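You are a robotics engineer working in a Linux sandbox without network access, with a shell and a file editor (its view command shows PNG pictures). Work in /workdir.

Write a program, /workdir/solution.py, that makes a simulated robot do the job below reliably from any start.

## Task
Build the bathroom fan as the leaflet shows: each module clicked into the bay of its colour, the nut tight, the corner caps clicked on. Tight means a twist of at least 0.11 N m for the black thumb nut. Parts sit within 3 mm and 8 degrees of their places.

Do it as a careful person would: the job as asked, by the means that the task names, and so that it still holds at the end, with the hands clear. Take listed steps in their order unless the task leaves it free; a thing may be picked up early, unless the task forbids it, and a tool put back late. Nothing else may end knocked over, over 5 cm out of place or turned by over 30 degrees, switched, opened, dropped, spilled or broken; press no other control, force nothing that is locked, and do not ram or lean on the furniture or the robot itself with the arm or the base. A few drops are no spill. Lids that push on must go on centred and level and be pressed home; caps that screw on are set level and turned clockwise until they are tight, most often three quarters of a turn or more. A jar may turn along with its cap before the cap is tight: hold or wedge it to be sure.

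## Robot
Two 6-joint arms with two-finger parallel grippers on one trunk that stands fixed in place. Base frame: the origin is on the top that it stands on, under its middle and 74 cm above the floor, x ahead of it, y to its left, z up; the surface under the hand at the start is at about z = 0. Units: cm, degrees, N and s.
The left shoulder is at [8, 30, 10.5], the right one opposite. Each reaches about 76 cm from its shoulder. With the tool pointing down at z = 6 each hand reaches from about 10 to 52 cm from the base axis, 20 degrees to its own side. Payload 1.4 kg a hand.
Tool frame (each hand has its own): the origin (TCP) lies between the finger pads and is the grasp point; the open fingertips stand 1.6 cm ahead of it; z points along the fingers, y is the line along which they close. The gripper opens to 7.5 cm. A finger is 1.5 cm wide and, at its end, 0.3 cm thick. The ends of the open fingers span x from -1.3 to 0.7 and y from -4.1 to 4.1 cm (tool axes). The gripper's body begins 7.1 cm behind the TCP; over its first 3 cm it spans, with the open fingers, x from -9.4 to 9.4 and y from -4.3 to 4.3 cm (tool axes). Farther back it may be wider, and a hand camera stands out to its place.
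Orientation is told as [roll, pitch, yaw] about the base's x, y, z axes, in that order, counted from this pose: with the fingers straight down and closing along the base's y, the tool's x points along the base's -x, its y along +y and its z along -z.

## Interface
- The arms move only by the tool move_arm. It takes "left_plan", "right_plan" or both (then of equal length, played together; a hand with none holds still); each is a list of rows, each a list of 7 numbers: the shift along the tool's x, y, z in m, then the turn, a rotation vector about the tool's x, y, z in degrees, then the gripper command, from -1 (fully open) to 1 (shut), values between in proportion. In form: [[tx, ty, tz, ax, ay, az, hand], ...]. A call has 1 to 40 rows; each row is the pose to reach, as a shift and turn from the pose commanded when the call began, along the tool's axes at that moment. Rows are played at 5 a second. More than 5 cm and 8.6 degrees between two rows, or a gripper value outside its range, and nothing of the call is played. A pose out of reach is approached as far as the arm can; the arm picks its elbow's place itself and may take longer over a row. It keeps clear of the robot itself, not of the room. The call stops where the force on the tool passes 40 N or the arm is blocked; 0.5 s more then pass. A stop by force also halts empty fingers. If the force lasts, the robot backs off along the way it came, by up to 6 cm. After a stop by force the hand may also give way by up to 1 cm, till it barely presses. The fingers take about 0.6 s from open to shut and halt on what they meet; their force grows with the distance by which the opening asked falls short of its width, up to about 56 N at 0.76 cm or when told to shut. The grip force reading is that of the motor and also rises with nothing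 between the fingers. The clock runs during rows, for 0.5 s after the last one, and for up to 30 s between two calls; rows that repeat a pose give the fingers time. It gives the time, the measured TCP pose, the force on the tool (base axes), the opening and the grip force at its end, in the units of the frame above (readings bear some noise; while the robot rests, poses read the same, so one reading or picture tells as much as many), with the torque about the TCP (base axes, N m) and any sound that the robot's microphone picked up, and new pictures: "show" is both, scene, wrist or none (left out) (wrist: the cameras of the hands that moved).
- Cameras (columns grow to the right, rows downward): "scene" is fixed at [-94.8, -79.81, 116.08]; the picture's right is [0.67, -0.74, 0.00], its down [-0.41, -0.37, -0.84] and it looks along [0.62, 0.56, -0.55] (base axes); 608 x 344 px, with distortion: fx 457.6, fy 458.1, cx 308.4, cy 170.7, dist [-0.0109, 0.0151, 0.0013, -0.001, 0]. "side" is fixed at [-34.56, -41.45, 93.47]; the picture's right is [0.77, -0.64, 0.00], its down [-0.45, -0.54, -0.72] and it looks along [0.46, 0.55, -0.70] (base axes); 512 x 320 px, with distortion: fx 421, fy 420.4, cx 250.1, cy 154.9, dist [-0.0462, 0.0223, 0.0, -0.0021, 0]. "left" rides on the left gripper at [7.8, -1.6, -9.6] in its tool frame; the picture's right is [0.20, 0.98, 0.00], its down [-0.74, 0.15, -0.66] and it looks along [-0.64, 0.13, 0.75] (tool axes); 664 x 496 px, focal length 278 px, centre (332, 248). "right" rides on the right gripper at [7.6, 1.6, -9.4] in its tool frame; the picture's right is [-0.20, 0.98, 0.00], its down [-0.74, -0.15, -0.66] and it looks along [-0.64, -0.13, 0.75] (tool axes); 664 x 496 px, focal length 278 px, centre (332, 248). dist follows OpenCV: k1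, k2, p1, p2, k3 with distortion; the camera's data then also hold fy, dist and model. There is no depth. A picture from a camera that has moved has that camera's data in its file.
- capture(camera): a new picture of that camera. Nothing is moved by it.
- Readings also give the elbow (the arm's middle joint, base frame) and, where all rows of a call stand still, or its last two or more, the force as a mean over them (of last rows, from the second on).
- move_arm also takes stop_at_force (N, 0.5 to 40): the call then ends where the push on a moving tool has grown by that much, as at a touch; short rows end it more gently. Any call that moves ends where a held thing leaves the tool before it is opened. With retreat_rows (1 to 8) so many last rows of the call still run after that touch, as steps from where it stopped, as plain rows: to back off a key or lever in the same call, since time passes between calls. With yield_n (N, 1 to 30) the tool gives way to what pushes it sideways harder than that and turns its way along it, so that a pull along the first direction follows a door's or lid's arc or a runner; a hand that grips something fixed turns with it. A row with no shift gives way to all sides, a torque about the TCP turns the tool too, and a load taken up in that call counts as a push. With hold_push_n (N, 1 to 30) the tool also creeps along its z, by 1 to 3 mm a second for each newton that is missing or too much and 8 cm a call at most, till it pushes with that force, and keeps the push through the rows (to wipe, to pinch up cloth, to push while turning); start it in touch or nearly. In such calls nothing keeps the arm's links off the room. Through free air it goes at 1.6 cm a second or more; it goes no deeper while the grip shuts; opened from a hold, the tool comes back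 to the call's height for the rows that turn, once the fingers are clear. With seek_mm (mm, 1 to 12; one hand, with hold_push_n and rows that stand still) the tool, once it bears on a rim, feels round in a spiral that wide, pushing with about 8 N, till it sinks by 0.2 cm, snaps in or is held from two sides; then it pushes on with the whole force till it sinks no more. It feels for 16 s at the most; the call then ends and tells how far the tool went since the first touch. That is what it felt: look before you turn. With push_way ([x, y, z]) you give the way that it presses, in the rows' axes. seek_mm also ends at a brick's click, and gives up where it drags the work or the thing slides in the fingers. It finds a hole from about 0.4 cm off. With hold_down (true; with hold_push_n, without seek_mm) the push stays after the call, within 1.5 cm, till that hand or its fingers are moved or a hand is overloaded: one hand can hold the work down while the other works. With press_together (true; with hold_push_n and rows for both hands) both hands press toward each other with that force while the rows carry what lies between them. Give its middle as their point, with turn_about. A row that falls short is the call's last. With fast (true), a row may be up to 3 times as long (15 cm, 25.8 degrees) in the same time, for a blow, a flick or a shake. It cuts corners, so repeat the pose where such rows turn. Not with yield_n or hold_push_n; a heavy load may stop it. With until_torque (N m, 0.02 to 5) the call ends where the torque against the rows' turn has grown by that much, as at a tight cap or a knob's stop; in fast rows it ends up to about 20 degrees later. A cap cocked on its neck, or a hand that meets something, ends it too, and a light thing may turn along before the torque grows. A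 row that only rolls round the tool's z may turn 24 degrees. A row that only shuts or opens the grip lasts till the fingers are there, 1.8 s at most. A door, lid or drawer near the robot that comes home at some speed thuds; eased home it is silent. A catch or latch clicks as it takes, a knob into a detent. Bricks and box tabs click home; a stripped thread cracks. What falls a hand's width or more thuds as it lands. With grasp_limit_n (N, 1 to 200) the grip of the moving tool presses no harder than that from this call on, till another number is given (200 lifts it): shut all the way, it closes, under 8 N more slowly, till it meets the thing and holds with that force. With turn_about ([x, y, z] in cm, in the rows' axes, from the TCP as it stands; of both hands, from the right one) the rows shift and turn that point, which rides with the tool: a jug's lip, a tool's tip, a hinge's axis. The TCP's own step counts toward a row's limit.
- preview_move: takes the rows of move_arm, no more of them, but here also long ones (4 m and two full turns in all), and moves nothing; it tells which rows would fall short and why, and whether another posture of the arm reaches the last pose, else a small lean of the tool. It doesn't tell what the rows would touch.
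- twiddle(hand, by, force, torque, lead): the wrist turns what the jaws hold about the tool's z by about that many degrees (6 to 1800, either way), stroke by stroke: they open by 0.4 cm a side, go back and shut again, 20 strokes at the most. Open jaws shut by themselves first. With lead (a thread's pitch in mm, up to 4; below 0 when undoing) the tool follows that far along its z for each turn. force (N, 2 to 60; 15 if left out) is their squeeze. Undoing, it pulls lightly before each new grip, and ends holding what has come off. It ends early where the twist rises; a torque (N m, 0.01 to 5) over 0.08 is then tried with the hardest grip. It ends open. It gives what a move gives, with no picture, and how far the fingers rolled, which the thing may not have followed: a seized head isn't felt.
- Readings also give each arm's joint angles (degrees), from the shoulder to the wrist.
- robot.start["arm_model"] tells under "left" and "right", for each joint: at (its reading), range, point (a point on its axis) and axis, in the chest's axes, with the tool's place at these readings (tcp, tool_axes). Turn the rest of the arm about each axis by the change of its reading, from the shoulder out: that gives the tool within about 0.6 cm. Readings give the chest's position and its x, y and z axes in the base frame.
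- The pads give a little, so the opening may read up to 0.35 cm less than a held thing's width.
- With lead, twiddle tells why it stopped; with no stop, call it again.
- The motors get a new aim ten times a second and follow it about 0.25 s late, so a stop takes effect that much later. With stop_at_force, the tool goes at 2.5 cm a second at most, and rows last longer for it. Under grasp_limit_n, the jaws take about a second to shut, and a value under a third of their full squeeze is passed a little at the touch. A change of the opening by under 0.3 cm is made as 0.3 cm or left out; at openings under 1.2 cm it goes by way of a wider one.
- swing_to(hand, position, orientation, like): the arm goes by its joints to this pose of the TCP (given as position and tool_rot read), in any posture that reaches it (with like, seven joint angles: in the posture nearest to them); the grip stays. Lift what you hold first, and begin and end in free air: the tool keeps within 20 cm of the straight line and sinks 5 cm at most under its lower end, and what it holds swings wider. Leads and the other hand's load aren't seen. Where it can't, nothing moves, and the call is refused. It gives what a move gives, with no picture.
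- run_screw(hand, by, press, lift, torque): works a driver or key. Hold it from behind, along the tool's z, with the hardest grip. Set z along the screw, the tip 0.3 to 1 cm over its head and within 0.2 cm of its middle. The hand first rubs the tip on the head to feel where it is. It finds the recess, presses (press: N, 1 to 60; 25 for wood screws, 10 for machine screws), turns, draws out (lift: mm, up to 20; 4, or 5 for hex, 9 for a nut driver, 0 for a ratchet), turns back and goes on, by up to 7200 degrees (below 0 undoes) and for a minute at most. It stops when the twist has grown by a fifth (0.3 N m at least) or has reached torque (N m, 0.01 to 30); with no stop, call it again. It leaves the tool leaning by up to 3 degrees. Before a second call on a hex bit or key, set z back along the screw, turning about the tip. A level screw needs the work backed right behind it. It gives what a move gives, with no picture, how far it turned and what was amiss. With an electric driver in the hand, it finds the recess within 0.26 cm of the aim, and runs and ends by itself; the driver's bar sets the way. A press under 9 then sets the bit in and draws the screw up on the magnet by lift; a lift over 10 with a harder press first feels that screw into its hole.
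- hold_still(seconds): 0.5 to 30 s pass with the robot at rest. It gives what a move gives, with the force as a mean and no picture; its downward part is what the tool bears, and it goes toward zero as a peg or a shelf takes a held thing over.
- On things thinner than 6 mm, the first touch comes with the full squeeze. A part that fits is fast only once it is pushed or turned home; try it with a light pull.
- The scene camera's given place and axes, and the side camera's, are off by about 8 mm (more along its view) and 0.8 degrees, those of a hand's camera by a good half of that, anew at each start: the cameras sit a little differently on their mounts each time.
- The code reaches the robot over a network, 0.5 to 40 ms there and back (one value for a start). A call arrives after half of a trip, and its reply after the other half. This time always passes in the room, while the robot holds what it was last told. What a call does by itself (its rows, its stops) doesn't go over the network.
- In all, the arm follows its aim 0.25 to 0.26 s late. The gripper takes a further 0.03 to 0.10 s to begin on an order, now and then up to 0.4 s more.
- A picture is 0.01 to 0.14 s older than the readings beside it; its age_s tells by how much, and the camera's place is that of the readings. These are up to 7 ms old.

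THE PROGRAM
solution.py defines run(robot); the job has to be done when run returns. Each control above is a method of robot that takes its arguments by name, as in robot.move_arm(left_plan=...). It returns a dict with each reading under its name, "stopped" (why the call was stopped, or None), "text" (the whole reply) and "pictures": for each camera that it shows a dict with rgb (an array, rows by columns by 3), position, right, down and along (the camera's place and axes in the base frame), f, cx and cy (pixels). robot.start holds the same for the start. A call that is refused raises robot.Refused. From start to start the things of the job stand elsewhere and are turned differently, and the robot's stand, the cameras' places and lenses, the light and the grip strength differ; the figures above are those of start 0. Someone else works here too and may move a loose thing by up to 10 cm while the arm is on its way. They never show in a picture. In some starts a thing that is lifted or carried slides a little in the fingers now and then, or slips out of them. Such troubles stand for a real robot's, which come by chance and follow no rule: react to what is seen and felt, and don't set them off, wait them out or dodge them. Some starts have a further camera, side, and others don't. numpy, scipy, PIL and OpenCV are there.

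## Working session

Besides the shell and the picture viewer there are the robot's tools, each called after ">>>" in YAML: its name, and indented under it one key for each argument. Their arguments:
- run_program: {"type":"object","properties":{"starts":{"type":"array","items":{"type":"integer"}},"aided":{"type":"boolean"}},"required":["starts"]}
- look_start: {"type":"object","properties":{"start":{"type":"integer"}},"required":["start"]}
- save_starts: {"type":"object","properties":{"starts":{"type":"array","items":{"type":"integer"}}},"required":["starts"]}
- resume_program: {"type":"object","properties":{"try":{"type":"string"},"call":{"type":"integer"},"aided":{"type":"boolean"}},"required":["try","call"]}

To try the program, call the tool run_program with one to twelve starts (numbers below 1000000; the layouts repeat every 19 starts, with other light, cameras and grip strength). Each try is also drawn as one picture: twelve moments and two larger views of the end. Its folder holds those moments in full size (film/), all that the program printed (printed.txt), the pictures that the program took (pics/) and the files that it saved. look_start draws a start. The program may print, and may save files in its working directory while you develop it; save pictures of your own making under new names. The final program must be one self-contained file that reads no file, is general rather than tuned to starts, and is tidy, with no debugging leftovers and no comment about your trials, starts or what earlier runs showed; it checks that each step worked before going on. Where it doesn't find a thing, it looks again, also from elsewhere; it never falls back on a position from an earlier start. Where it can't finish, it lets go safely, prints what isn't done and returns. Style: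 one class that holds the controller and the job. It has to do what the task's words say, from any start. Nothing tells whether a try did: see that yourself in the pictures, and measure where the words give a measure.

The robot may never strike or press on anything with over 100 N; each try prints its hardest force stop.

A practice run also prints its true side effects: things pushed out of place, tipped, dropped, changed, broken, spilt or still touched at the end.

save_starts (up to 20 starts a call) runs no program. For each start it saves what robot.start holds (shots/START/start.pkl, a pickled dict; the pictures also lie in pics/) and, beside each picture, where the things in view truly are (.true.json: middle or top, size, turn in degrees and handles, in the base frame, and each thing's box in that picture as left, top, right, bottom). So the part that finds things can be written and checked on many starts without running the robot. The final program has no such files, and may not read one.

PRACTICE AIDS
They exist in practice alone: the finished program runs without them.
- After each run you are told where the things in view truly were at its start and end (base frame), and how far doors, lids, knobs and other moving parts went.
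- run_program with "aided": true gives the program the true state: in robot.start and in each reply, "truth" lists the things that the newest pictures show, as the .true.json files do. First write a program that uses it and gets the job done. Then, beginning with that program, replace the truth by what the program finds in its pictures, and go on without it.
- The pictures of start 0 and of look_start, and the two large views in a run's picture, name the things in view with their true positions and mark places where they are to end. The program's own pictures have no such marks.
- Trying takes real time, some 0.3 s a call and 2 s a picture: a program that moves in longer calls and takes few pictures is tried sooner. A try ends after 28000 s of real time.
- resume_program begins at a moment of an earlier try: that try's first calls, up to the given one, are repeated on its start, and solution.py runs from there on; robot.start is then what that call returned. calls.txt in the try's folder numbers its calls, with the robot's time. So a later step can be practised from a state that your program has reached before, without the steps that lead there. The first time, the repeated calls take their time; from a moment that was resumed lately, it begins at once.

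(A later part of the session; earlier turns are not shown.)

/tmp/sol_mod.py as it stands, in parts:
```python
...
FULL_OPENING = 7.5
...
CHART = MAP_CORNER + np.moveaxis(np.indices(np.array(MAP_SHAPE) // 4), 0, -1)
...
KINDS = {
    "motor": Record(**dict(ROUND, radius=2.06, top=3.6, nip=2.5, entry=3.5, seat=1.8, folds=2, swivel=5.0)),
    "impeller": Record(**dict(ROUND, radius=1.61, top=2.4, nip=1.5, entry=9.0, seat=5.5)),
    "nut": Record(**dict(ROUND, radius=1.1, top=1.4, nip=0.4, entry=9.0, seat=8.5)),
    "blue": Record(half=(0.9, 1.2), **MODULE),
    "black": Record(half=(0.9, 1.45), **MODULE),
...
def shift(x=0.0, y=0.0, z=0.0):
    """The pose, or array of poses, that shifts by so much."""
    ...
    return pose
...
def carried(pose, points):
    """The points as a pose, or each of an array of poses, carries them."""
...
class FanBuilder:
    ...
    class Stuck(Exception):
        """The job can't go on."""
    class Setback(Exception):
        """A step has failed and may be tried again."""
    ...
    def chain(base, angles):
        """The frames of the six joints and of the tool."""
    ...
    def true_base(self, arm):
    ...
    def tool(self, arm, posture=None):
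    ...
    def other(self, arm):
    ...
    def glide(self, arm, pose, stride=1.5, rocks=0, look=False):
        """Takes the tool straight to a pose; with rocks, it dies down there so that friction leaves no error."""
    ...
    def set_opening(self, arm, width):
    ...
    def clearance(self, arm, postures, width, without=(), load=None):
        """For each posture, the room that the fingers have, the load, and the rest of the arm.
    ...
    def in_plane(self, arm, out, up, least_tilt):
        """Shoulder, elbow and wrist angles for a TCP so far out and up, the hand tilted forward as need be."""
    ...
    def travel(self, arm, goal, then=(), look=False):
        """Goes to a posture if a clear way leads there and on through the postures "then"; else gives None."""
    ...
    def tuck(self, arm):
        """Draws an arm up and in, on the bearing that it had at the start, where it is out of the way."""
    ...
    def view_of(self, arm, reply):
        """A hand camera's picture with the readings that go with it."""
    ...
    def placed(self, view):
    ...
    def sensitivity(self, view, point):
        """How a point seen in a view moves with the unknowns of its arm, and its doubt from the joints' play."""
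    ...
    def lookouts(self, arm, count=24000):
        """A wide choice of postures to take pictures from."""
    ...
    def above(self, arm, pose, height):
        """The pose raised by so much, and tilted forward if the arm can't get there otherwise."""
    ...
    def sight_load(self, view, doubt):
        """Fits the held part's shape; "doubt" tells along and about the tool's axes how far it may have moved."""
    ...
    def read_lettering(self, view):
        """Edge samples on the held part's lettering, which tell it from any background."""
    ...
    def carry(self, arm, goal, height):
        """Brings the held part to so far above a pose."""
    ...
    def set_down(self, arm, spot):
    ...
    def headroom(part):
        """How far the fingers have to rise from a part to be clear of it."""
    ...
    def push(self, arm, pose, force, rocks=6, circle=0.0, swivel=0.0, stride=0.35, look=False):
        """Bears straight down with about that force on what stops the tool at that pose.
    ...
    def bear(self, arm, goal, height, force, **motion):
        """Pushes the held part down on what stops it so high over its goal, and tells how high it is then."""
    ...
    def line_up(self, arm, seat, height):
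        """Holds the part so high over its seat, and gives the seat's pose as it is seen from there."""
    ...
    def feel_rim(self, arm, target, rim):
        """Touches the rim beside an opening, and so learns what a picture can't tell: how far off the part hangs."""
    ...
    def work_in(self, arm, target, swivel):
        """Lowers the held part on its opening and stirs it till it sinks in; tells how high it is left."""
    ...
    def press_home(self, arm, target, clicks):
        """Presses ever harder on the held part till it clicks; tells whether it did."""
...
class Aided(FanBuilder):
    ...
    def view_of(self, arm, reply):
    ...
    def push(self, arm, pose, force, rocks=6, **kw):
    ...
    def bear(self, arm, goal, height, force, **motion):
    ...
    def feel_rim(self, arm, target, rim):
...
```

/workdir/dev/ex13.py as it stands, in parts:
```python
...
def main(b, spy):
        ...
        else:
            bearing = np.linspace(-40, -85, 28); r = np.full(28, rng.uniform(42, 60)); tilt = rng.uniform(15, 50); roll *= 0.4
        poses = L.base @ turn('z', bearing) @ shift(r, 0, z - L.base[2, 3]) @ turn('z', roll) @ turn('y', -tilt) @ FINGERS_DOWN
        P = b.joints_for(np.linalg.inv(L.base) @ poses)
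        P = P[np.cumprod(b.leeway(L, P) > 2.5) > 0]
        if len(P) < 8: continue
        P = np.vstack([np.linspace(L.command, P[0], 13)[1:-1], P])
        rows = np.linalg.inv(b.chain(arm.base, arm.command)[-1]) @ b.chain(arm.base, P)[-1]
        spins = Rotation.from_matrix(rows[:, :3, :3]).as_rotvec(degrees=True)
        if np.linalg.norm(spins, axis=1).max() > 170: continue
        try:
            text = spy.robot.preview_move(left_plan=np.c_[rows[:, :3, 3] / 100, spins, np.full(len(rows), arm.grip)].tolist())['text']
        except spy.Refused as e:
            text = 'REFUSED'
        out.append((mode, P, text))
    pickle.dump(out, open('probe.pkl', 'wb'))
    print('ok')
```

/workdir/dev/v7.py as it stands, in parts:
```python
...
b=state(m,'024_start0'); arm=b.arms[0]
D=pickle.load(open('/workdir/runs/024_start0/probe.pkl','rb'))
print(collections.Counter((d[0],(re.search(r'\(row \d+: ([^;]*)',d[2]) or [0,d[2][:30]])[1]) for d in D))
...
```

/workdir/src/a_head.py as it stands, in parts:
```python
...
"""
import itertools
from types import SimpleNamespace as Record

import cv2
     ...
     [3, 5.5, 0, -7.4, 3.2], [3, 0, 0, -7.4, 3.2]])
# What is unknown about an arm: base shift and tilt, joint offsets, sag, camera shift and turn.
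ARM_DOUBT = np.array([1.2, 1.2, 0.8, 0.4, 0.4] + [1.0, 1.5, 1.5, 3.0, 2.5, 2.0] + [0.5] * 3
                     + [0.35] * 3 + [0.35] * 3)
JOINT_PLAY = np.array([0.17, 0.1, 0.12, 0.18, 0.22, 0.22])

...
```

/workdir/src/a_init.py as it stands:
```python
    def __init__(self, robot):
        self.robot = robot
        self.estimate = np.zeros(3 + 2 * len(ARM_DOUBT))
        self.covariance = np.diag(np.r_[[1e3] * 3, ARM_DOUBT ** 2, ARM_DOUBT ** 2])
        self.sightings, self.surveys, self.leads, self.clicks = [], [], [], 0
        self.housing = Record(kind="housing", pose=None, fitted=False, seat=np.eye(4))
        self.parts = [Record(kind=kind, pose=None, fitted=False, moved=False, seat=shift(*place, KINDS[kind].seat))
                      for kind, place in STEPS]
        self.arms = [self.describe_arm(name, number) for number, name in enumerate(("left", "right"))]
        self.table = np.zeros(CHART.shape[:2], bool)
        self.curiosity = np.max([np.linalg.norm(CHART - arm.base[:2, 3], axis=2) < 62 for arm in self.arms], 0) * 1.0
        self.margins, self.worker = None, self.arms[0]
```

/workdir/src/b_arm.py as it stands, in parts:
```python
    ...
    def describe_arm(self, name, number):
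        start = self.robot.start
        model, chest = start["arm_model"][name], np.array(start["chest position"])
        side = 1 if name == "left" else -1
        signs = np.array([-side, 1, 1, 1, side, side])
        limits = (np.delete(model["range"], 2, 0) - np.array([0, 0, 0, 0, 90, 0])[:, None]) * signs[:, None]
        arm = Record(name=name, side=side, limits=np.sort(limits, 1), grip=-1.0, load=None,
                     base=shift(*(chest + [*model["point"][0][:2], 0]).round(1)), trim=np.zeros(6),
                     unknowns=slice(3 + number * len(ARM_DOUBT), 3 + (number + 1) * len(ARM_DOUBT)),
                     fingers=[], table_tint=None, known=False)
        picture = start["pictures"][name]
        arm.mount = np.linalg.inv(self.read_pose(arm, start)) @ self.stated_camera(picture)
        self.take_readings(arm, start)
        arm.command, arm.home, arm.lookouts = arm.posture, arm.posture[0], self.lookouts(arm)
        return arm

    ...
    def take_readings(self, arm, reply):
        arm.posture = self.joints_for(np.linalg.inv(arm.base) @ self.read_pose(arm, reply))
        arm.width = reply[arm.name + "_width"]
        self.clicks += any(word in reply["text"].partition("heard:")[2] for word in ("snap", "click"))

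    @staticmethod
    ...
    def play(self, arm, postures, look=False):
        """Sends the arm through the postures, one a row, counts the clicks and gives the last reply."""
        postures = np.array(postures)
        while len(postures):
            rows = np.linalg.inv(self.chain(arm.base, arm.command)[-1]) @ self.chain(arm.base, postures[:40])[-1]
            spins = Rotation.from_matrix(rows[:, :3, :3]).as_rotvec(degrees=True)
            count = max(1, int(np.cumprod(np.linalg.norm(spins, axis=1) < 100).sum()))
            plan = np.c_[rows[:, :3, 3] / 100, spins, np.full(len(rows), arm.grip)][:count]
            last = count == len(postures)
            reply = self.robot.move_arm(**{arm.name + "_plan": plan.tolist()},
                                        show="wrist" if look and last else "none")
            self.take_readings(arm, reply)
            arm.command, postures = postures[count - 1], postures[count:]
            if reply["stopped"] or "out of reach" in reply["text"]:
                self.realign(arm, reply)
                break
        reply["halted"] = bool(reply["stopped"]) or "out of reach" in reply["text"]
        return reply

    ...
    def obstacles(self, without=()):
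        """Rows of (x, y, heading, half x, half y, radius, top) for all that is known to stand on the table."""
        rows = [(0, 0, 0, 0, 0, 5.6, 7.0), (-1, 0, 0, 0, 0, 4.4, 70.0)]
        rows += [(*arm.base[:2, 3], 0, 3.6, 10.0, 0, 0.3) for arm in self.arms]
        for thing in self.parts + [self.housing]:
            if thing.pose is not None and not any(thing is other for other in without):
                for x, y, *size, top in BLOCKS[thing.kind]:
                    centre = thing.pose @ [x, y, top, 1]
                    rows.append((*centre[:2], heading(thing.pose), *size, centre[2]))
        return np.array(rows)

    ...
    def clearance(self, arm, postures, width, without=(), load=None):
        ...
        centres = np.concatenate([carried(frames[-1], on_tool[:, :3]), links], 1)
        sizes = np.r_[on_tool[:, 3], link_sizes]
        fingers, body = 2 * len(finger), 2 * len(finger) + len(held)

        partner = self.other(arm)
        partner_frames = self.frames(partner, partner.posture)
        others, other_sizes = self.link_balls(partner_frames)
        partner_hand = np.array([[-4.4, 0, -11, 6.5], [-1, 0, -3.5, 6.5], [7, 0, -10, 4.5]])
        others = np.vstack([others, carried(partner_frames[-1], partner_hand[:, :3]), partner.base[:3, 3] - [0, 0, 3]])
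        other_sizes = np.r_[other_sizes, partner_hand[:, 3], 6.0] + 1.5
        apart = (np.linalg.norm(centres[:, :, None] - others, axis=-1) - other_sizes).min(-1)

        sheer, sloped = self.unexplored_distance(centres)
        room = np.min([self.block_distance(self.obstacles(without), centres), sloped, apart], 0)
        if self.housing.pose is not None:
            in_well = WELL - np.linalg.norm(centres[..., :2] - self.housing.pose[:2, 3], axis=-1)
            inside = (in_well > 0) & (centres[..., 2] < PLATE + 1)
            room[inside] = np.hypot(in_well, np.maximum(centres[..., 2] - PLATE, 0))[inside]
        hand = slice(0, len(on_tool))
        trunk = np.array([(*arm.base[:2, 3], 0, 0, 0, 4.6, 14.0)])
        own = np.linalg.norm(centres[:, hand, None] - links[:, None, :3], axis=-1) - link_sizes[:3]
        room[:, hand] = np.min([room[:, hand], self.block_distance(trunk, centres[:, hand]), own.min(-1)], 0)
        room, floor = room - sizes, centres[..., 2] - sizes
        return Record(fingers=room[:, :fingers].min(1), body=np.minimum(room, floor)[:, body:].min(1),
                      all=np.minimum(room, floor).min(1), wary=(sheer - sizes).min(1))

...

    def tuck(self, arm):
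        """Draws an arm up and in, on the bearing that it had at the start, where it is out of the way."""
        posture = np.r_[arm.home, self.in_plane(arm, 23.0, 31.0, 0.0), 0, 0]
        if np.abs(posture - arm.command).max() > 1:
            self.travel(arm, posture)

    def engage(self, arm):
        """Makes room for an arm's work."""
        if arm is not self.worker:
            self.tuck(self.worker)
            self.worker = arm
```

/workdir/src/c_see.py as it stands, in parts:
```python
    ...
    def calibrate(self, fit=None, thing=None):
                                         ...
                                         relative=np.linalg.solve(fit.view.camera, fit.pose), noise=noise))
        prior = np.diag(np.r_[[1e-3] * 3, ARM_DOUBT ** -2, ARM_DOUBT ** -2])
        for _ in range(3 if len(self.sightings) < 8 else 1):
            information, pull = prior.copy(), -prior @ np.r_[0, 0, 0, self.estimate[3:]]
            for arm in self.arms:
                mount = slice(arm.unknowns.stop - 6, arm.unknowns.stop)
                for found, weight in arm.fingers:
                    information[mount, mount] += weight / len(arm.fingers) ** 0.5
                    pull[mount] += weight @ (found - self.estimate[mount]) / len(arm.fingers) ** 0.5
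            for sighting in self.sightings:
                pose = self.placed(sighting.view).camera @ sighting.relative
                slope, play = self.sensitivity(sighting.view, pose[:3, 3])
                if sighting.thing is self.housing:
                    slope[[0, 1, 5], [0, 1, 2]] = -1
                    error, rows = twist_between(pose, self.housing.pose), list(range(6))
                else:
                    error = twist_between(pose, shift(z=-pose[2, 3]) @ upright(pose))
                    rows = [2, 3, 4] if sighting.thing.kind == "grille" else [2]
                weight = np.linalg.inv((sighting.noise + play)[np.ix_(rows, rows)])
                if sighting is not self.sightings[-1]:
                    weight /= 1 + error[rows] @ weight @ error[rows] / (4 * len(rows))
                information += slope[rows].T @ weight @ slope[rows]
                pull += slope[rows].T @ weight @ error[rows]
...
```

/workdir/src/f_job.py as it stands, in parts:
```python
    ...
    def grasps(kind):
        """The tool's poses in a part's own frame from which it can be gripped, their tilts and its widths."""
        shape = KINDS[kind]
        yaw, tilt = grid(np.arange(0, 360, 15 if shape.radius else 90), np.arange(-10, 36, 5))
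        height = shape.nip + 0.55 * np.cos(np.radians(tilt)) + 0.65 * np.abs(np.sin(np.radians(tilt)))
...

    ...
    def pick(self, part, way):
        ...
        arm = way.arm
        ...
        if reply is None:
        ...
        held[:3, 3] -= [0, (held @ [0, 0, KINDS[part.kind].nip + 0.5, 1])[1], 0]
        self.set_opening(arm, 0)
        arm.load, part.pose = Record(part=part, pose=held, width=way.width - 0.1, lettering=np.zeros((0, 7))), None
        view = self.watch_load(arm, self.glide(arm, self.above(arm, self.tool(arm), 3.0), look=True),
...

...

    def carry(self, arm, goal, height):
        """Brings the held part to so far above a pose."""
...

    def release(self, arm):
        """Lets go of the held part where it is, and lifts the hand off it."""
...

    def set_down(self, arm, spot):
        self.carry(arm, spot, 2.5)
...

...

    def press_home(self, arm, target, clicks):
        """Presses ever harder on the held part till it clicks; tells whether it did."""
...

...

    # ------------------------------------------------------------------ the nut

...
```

```bash
cd /workdir; cat > dev/ed.py <<'EOF'
def sub(path, old, new):
    path = '/workdir/' + path
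    s = open(path).read(); assert s.count(old) == 1, (path, old[:70], s.count(old)); open(path, 'w').write(s.replace(old, new))
def between(path, start, end, new):
    path = '/workdir/' + path
    s = open(path).read(); assert s.count(start) == 1, (path, start, s.count(start)); a = s.index(start)
    b = s.index(end, a + 1) if end else len(s)
    open(path, 'w').write(s[:a] + new + s[b:])
H, I, B, C, D, E, F = ('src/%s.py' % n for n in 'a_head a_init b_arm c_see d_chart e_find f_job'.split())
EOF
cd dev; python3 - <<'EOF'
from ed import *
sub(H,'''# What is unknown about an arm''','''# Blocks (x, y, heading, half x, half y, radius, top): the mast, and what hands keep off round an arm's base.
MAST = [(0, 0, 0, 0, 0, 5.0, 5.0), (-0.5, 0, 0, 0, 0, 2.6, 12.0), (-3.0, 0, 0, 0, 0, 3.2, 20.0), (-7.5, 0, 0, 0, 0, 5.0, 70.0)]
ARM_BASE = np.array([(0, 0, 0, 0, 0, 5.5, 10.2), (0, 0, 0, 0, 0, 4.6, 13.7), (-0.8, 0, 0, 3.3, 9.6, 0, 4.8)])
# What is unknown about an arm''')
sub(H,'ARM_DOUBT = np.array([1.2, 1.2, 0.8,','ARM_DOUBT = np.array([2.0, 2.0, 1.0,')
sub(B,'''        rows = [(0, 0, 0, 0, 0, 5.6, 7.0), (-1, 0, 0, 0, 0, 4.4, 70.0)]
        rows += [(*arm.base[:2, 3], 0, 3.6, 10.0, 0, 0.3) for arm in self.arms]
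''','''        rows = MAST + [(*self.true_base(arm)[:2, 3], 0, 3.6, 10.0, 0, 0.3) for arm in self.arms]
''')
sub(B,'''        trunk = np.array([(*arm.base[:2, 3], 0, 0, 0, 4.6, 14.0)])
''','''        trunk = np.vstack([ARM_BASE + np.r_[self.true_base(each)[:2, 3], [0] * 5] for each in self.arms])
''')
sub(B,'''        others = np.vstack([others, carried(partner_frames[-1], partner_hand[:, :3]), partner.base[:3, 3] - [0, 0, 3]])
        other_sizes = np.r_[other_sizes, partner_hand[:, 3], 6.0] + 1.5
''','''        others = np.vstack([others, carried(partner_frames[-1], partner_hand[:, :3])])
        other_sizes = np.r_[other_sizes, partner_hand[:, 3]] + 1.5
''')
sub(B,'''        spins = Rotation.from_matrix(rows[:, :3, :3]).as_rotvec(degrees=True)
        plan = np.c_[rows[:, :3, 3] / 100, spins, np.full(len(rows), arm.grip)]
        try:''','''        spins = Rotation.from_matrix(rows[:, :3, :3]).as_rotvec(degrees=True)
        for last, spin in zip(spins, spins[1:]):
            if np.linalg.norm(spin - last) > 200:
                spin *= 1 - 360 / np.linalg.norm(spin)
        plan = np.c_[rows[:, :3, 3] / 100, spins, np.full(len(rows), arm.grip)]
        try:''')
sub(B,'''arm.command, arm.home, arm.lookouts = arm.posture, arm.posture[0], self.lookouts(arm)''','''arm.command, arm.home, arm.lookouts = arm.posture, arm.posture, self.lookouts(arm)''')
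between(B,'    def tuck(self',None,'''    def tuck(self, arm):
        """Draws an arm up and in, and as far to its own side as the table is known to be clear."""
        postures = np.array([np.r_[arm.home[0] + arm.side * aside, self.in_plane(arm, out, 31.0, 0.0), 0, 0]
                             for aside, out in ((60, 23.0), (45, 20.0), (30, 19.0), (15, 19.0), (0, 23.0))])
        clear = self.clearance(arm, postures, FULL_OPENING).wary > 2
        for posture in postures[clear | np.roll(np.arange(len(postures)) == 0, -1)]:
            if np.abs(posture - arm.command).max() < 1 or self.travel(arm, posture):
                return

    def engage(self, arm):
        """Makes room for an arm's work."""
        self.tuck(self.other(arm))
        self.worker = arm
''')
sub(B,'''        self.clicks += any(word in reply["text"].partition("heard:")[2] for word in ("snap", "click"))
''','''        for sound in re.findall("snap|click|pop", reply["text"].partition("heard:")[2]):
            self.clicked = sound != "pop"
''')
sub(B,'one a row, counts the clicks and gives','one a row, and gives')
sub(H,'import itertools\n','import itertools\nimport re\n')
sub(I,'self.sightings, self.surveys, self.leads, self.clicks = [], [], [], 0','self.sightings, self.surveys, self.leads, self.clicked = [], [], [], False')
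sub(C,'''                    pull[mount] += weight @ (found - self.estimate[mount]) / len(arm.fingers) ** 0.5
''','''                    pull[mount] += weight @ (found - self.estimate[mount]) / len(arm.fingers) ** 0.5
                at_home = self.placed(Record(arm=arm, posture=arm.home))
                slope = self.sensitivity(at_home, at_home.tool[:3, 3])[0][:3]
                slope[:, mount] = 0
                information += slope.T @ slope / HOME_DOUBT ** 2
                pull += slope.T @ (self.chain(arm.base, arm.home)[-1] - at_home.tool)[:3, 3] / HOME_DOUBT ** 2
''')
sub(H,'JOINT_PLAY = ','HOME_DOUBT = 0.3                                                # how well the TCP is read at the start\nJOINT_PLAY = ')

sub(F,'np.arange(-10, 36, 5))','np.arange(-30, 41, 5))')
between(F,'        self.set_opening(arm, 0)\n        arm.load, part.pose = Record','    def carry(','''        self.grip(arm, Record(part=part, pose=held, width=way.width - 0.1, lettering=np.zeros((0, 7))))
        view = self.watch_load(arm, self.glide(arm, self.above(arm, self.tool(arm), 3.0), look=True),
                               [0.06, 0.08, 0.06, 0.7, 0.7, 2.5])
        arm.load.lettering = self.read_lettering(view)
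        return True

    def grip(self, arm, load):
        """Shuts the fingers on a part, and opens them again if they meet anything else."""
        self.set_opening(arm, 0)
        if abs(arm.width - load.width) > 0.3:
            self.set_opening(arm, load.width + 1.4)
            raise self.Setback(f"the fingers didn't get hold of the {load.part.kind} part")
        arm.load, load.part.pose = load, None

    def watch_load(self, arm, reply, doubt=(0.03, 0.01, 0.03, 0.1, 0.3, 0.4)):
        """Makes sure that the part is in the fingers, follows it if it has slid there, and gives the view."""
        load, view = arm.load, self.view_of(arm, reply)
        if abs(arm.width - load.width) > 0.35:
            raise self.Setback(f"the {load.part.kind} part isn't held as it should be")
        pitch = 3.0 if load.part.kind in ("motor", "grille") or len(load.lettering) else 0.8
        spin = 6.0 if KINDS[load.part.kind].radius else 1.0
        near, far = self.sight_load(view, doubt), self.sight_load(view, [0.25, 0.06, 0.3, 0.8, pitch, spin])
        fit = far if far.quality > 0.7 and far.count > near.count + 4 else near
        if fit.quality > 0.55:
            load.pose = np.linalg.solve(view.tool, fit.pose)
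        return view

''')
between(F,'    def release(','    def set_down(','''    def let_go(self, arm):
        """Opens the fingers round the held part while they still bear on it lightly."""
        load = arm.load
        self.push(arm, self.tool(arm), 2, rocks=0)
        load.part.pose, arm.load = self.tool(arm) @ load.pose, None
        self.set_opening(arm, load.width + 1.0)

    def release(self, arm):
        """Lets go of the held part where it is, and lifts the hand off it."""
        part = arm.load.part
        self.let_go(arm)
        self.glide(arm, self.above(arm, self.tool(arm), self.headroom(part)))

''')
between(F,'    def press_home(','    # ------------------------------------------------------------------ the nut','''    def press_home(self, arm, target):
        """Presses ever harder on the held part till it clicks; if it doesn't, lets it settle and takes it anew."""
        load = arm.load
        for last_try in (False, True):
            for force in (9, 14, 19, 24):
                if not self.clicked:
                    self.bear(arm, target, 0, force, rocks=8)
            if self.clicked or last_try:
                return
            self.let_go(arm)
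            self.glide(arm, target @ shift(z=0.15) @ np.linalg.inv(load.pose), rocks=8)
            self.grip(arm, load)

    def press_top(self, arm, part, target, grasp):
        """Presses on the middle of a part with the lowest edge of the shut fingers till it clicks."""
        self.set_opening(arm, 0)
        tip = np.array([np.clip(-8 * grasp[2, 0], -0.5, 0.5), 0, 1.55])
        on_top = grasp.copy()
        on_top[:3, 3] = (target @ [0, 0, KINDS[part.kind].top + 0.1, 1])[:3] - grasp[:3, :3] @ tip
        self.glide(arm, shift(z=1.5) @ on_top)
        self.glide(arm, shift(z=0.4) @ on_top, rocks=10)
        for force in (4, 12, 19, 26, 33):
            if not self.clicked:
                self.push(arm, on_top, force)
        self.glide(arm, self.above(arm, on_top, 3.0))

    def put_in(self, arm, part):
        """Takes the held part to its seat, works it in, presses it home and lets go of it."""
        shape, self.clicked = KINDS[part.kind], False
        rim = shape.entry - shape.seat
        self.carry(arm, self.housing.pose @ part.seat, rim + 3)
        if rim < 0.8:
            self.feel_rim(arm, self.housing.pose @ part.seat, rim)
        for attempt in range(3):
            target = self.line_up(arm, part.seat, rim + 0.35)
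            if self.work_in(arm, target, shape.swivel * (1 + attempt / 2)) < 0.6 * rim or self.clicked:
                grasp = self.tool(arm)
                if shape.clicks:
                    self.press_home(arm, target)
                    break
                if self.bear(arm, target, 0, 8) < min(0.4, 0.4 * rim):
                    break
        else:
            raise self.Setback(f"the {part.kind} part doesn't go in")
        self.release(arm)
        part.fitted, part.pose = True, self.housing.pose @ part.seat
        for _ in range(2):
            if shape.clicks and not self.clicked:
                self.press_top(arm, part, target, grasp)
        if shape.clicks and not self.clicked:
            raise self.Stuck(f"the {part.kind} part doesn't click")

''')
EOF
grep -n "clicks" ../src/*.py | grep -v "shape.clicks\|clicks=" ; cat > v9.py <<'EOF'
from v7 import *
P=np.array([(P[k]+P[k-1])/2 for md,P,k,t in data if k is not None and 'other arm' in t])
b.margins=[np.full(CHART.shape[:2],99.)]*4
r=b.clearance(arm,P,7.5); print('other',np.percentile(np.minimum(r.fingers,r.body),[0,10,50,90,100]))
P=np.array([(P[k]+P[k-1])/2 for md,P,k,t in data if k is not None and 'other arm' not in t])
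r=b.clearance(arm,P,7.5); print('body',np.percentile(np.minimum(r.fingers,r.body),[0,10,50,90,100]))
EOF
python3 v9.py
```

```text
../src/f_job.py:267:        """Presses ever harder on the held part till it clicks; if it doesn't, lets it settle and takes it anew."""
../src/f_job.py:280:        """Presses on the middle of a part with the lowest edge of the shut fingers till it clicks."""
Counter({('base', "the arm would meet the robot's body"): 240, ('mast', "the arm would meet the robot's body"): 116, ('other', "the arm would meet the robot's body"): 44, ('other', 'every row is in reach'): 38, ('other', 'the arm would meet the other arm'): 37, ('mast', 'every row is in reach'): 24, ('base', 'every row is in reach'): 21})
other [-1.51 -1.15  0.84  1.71  1.97]
body [-4.22 -0.95  0.52  1.35  2.15]
```

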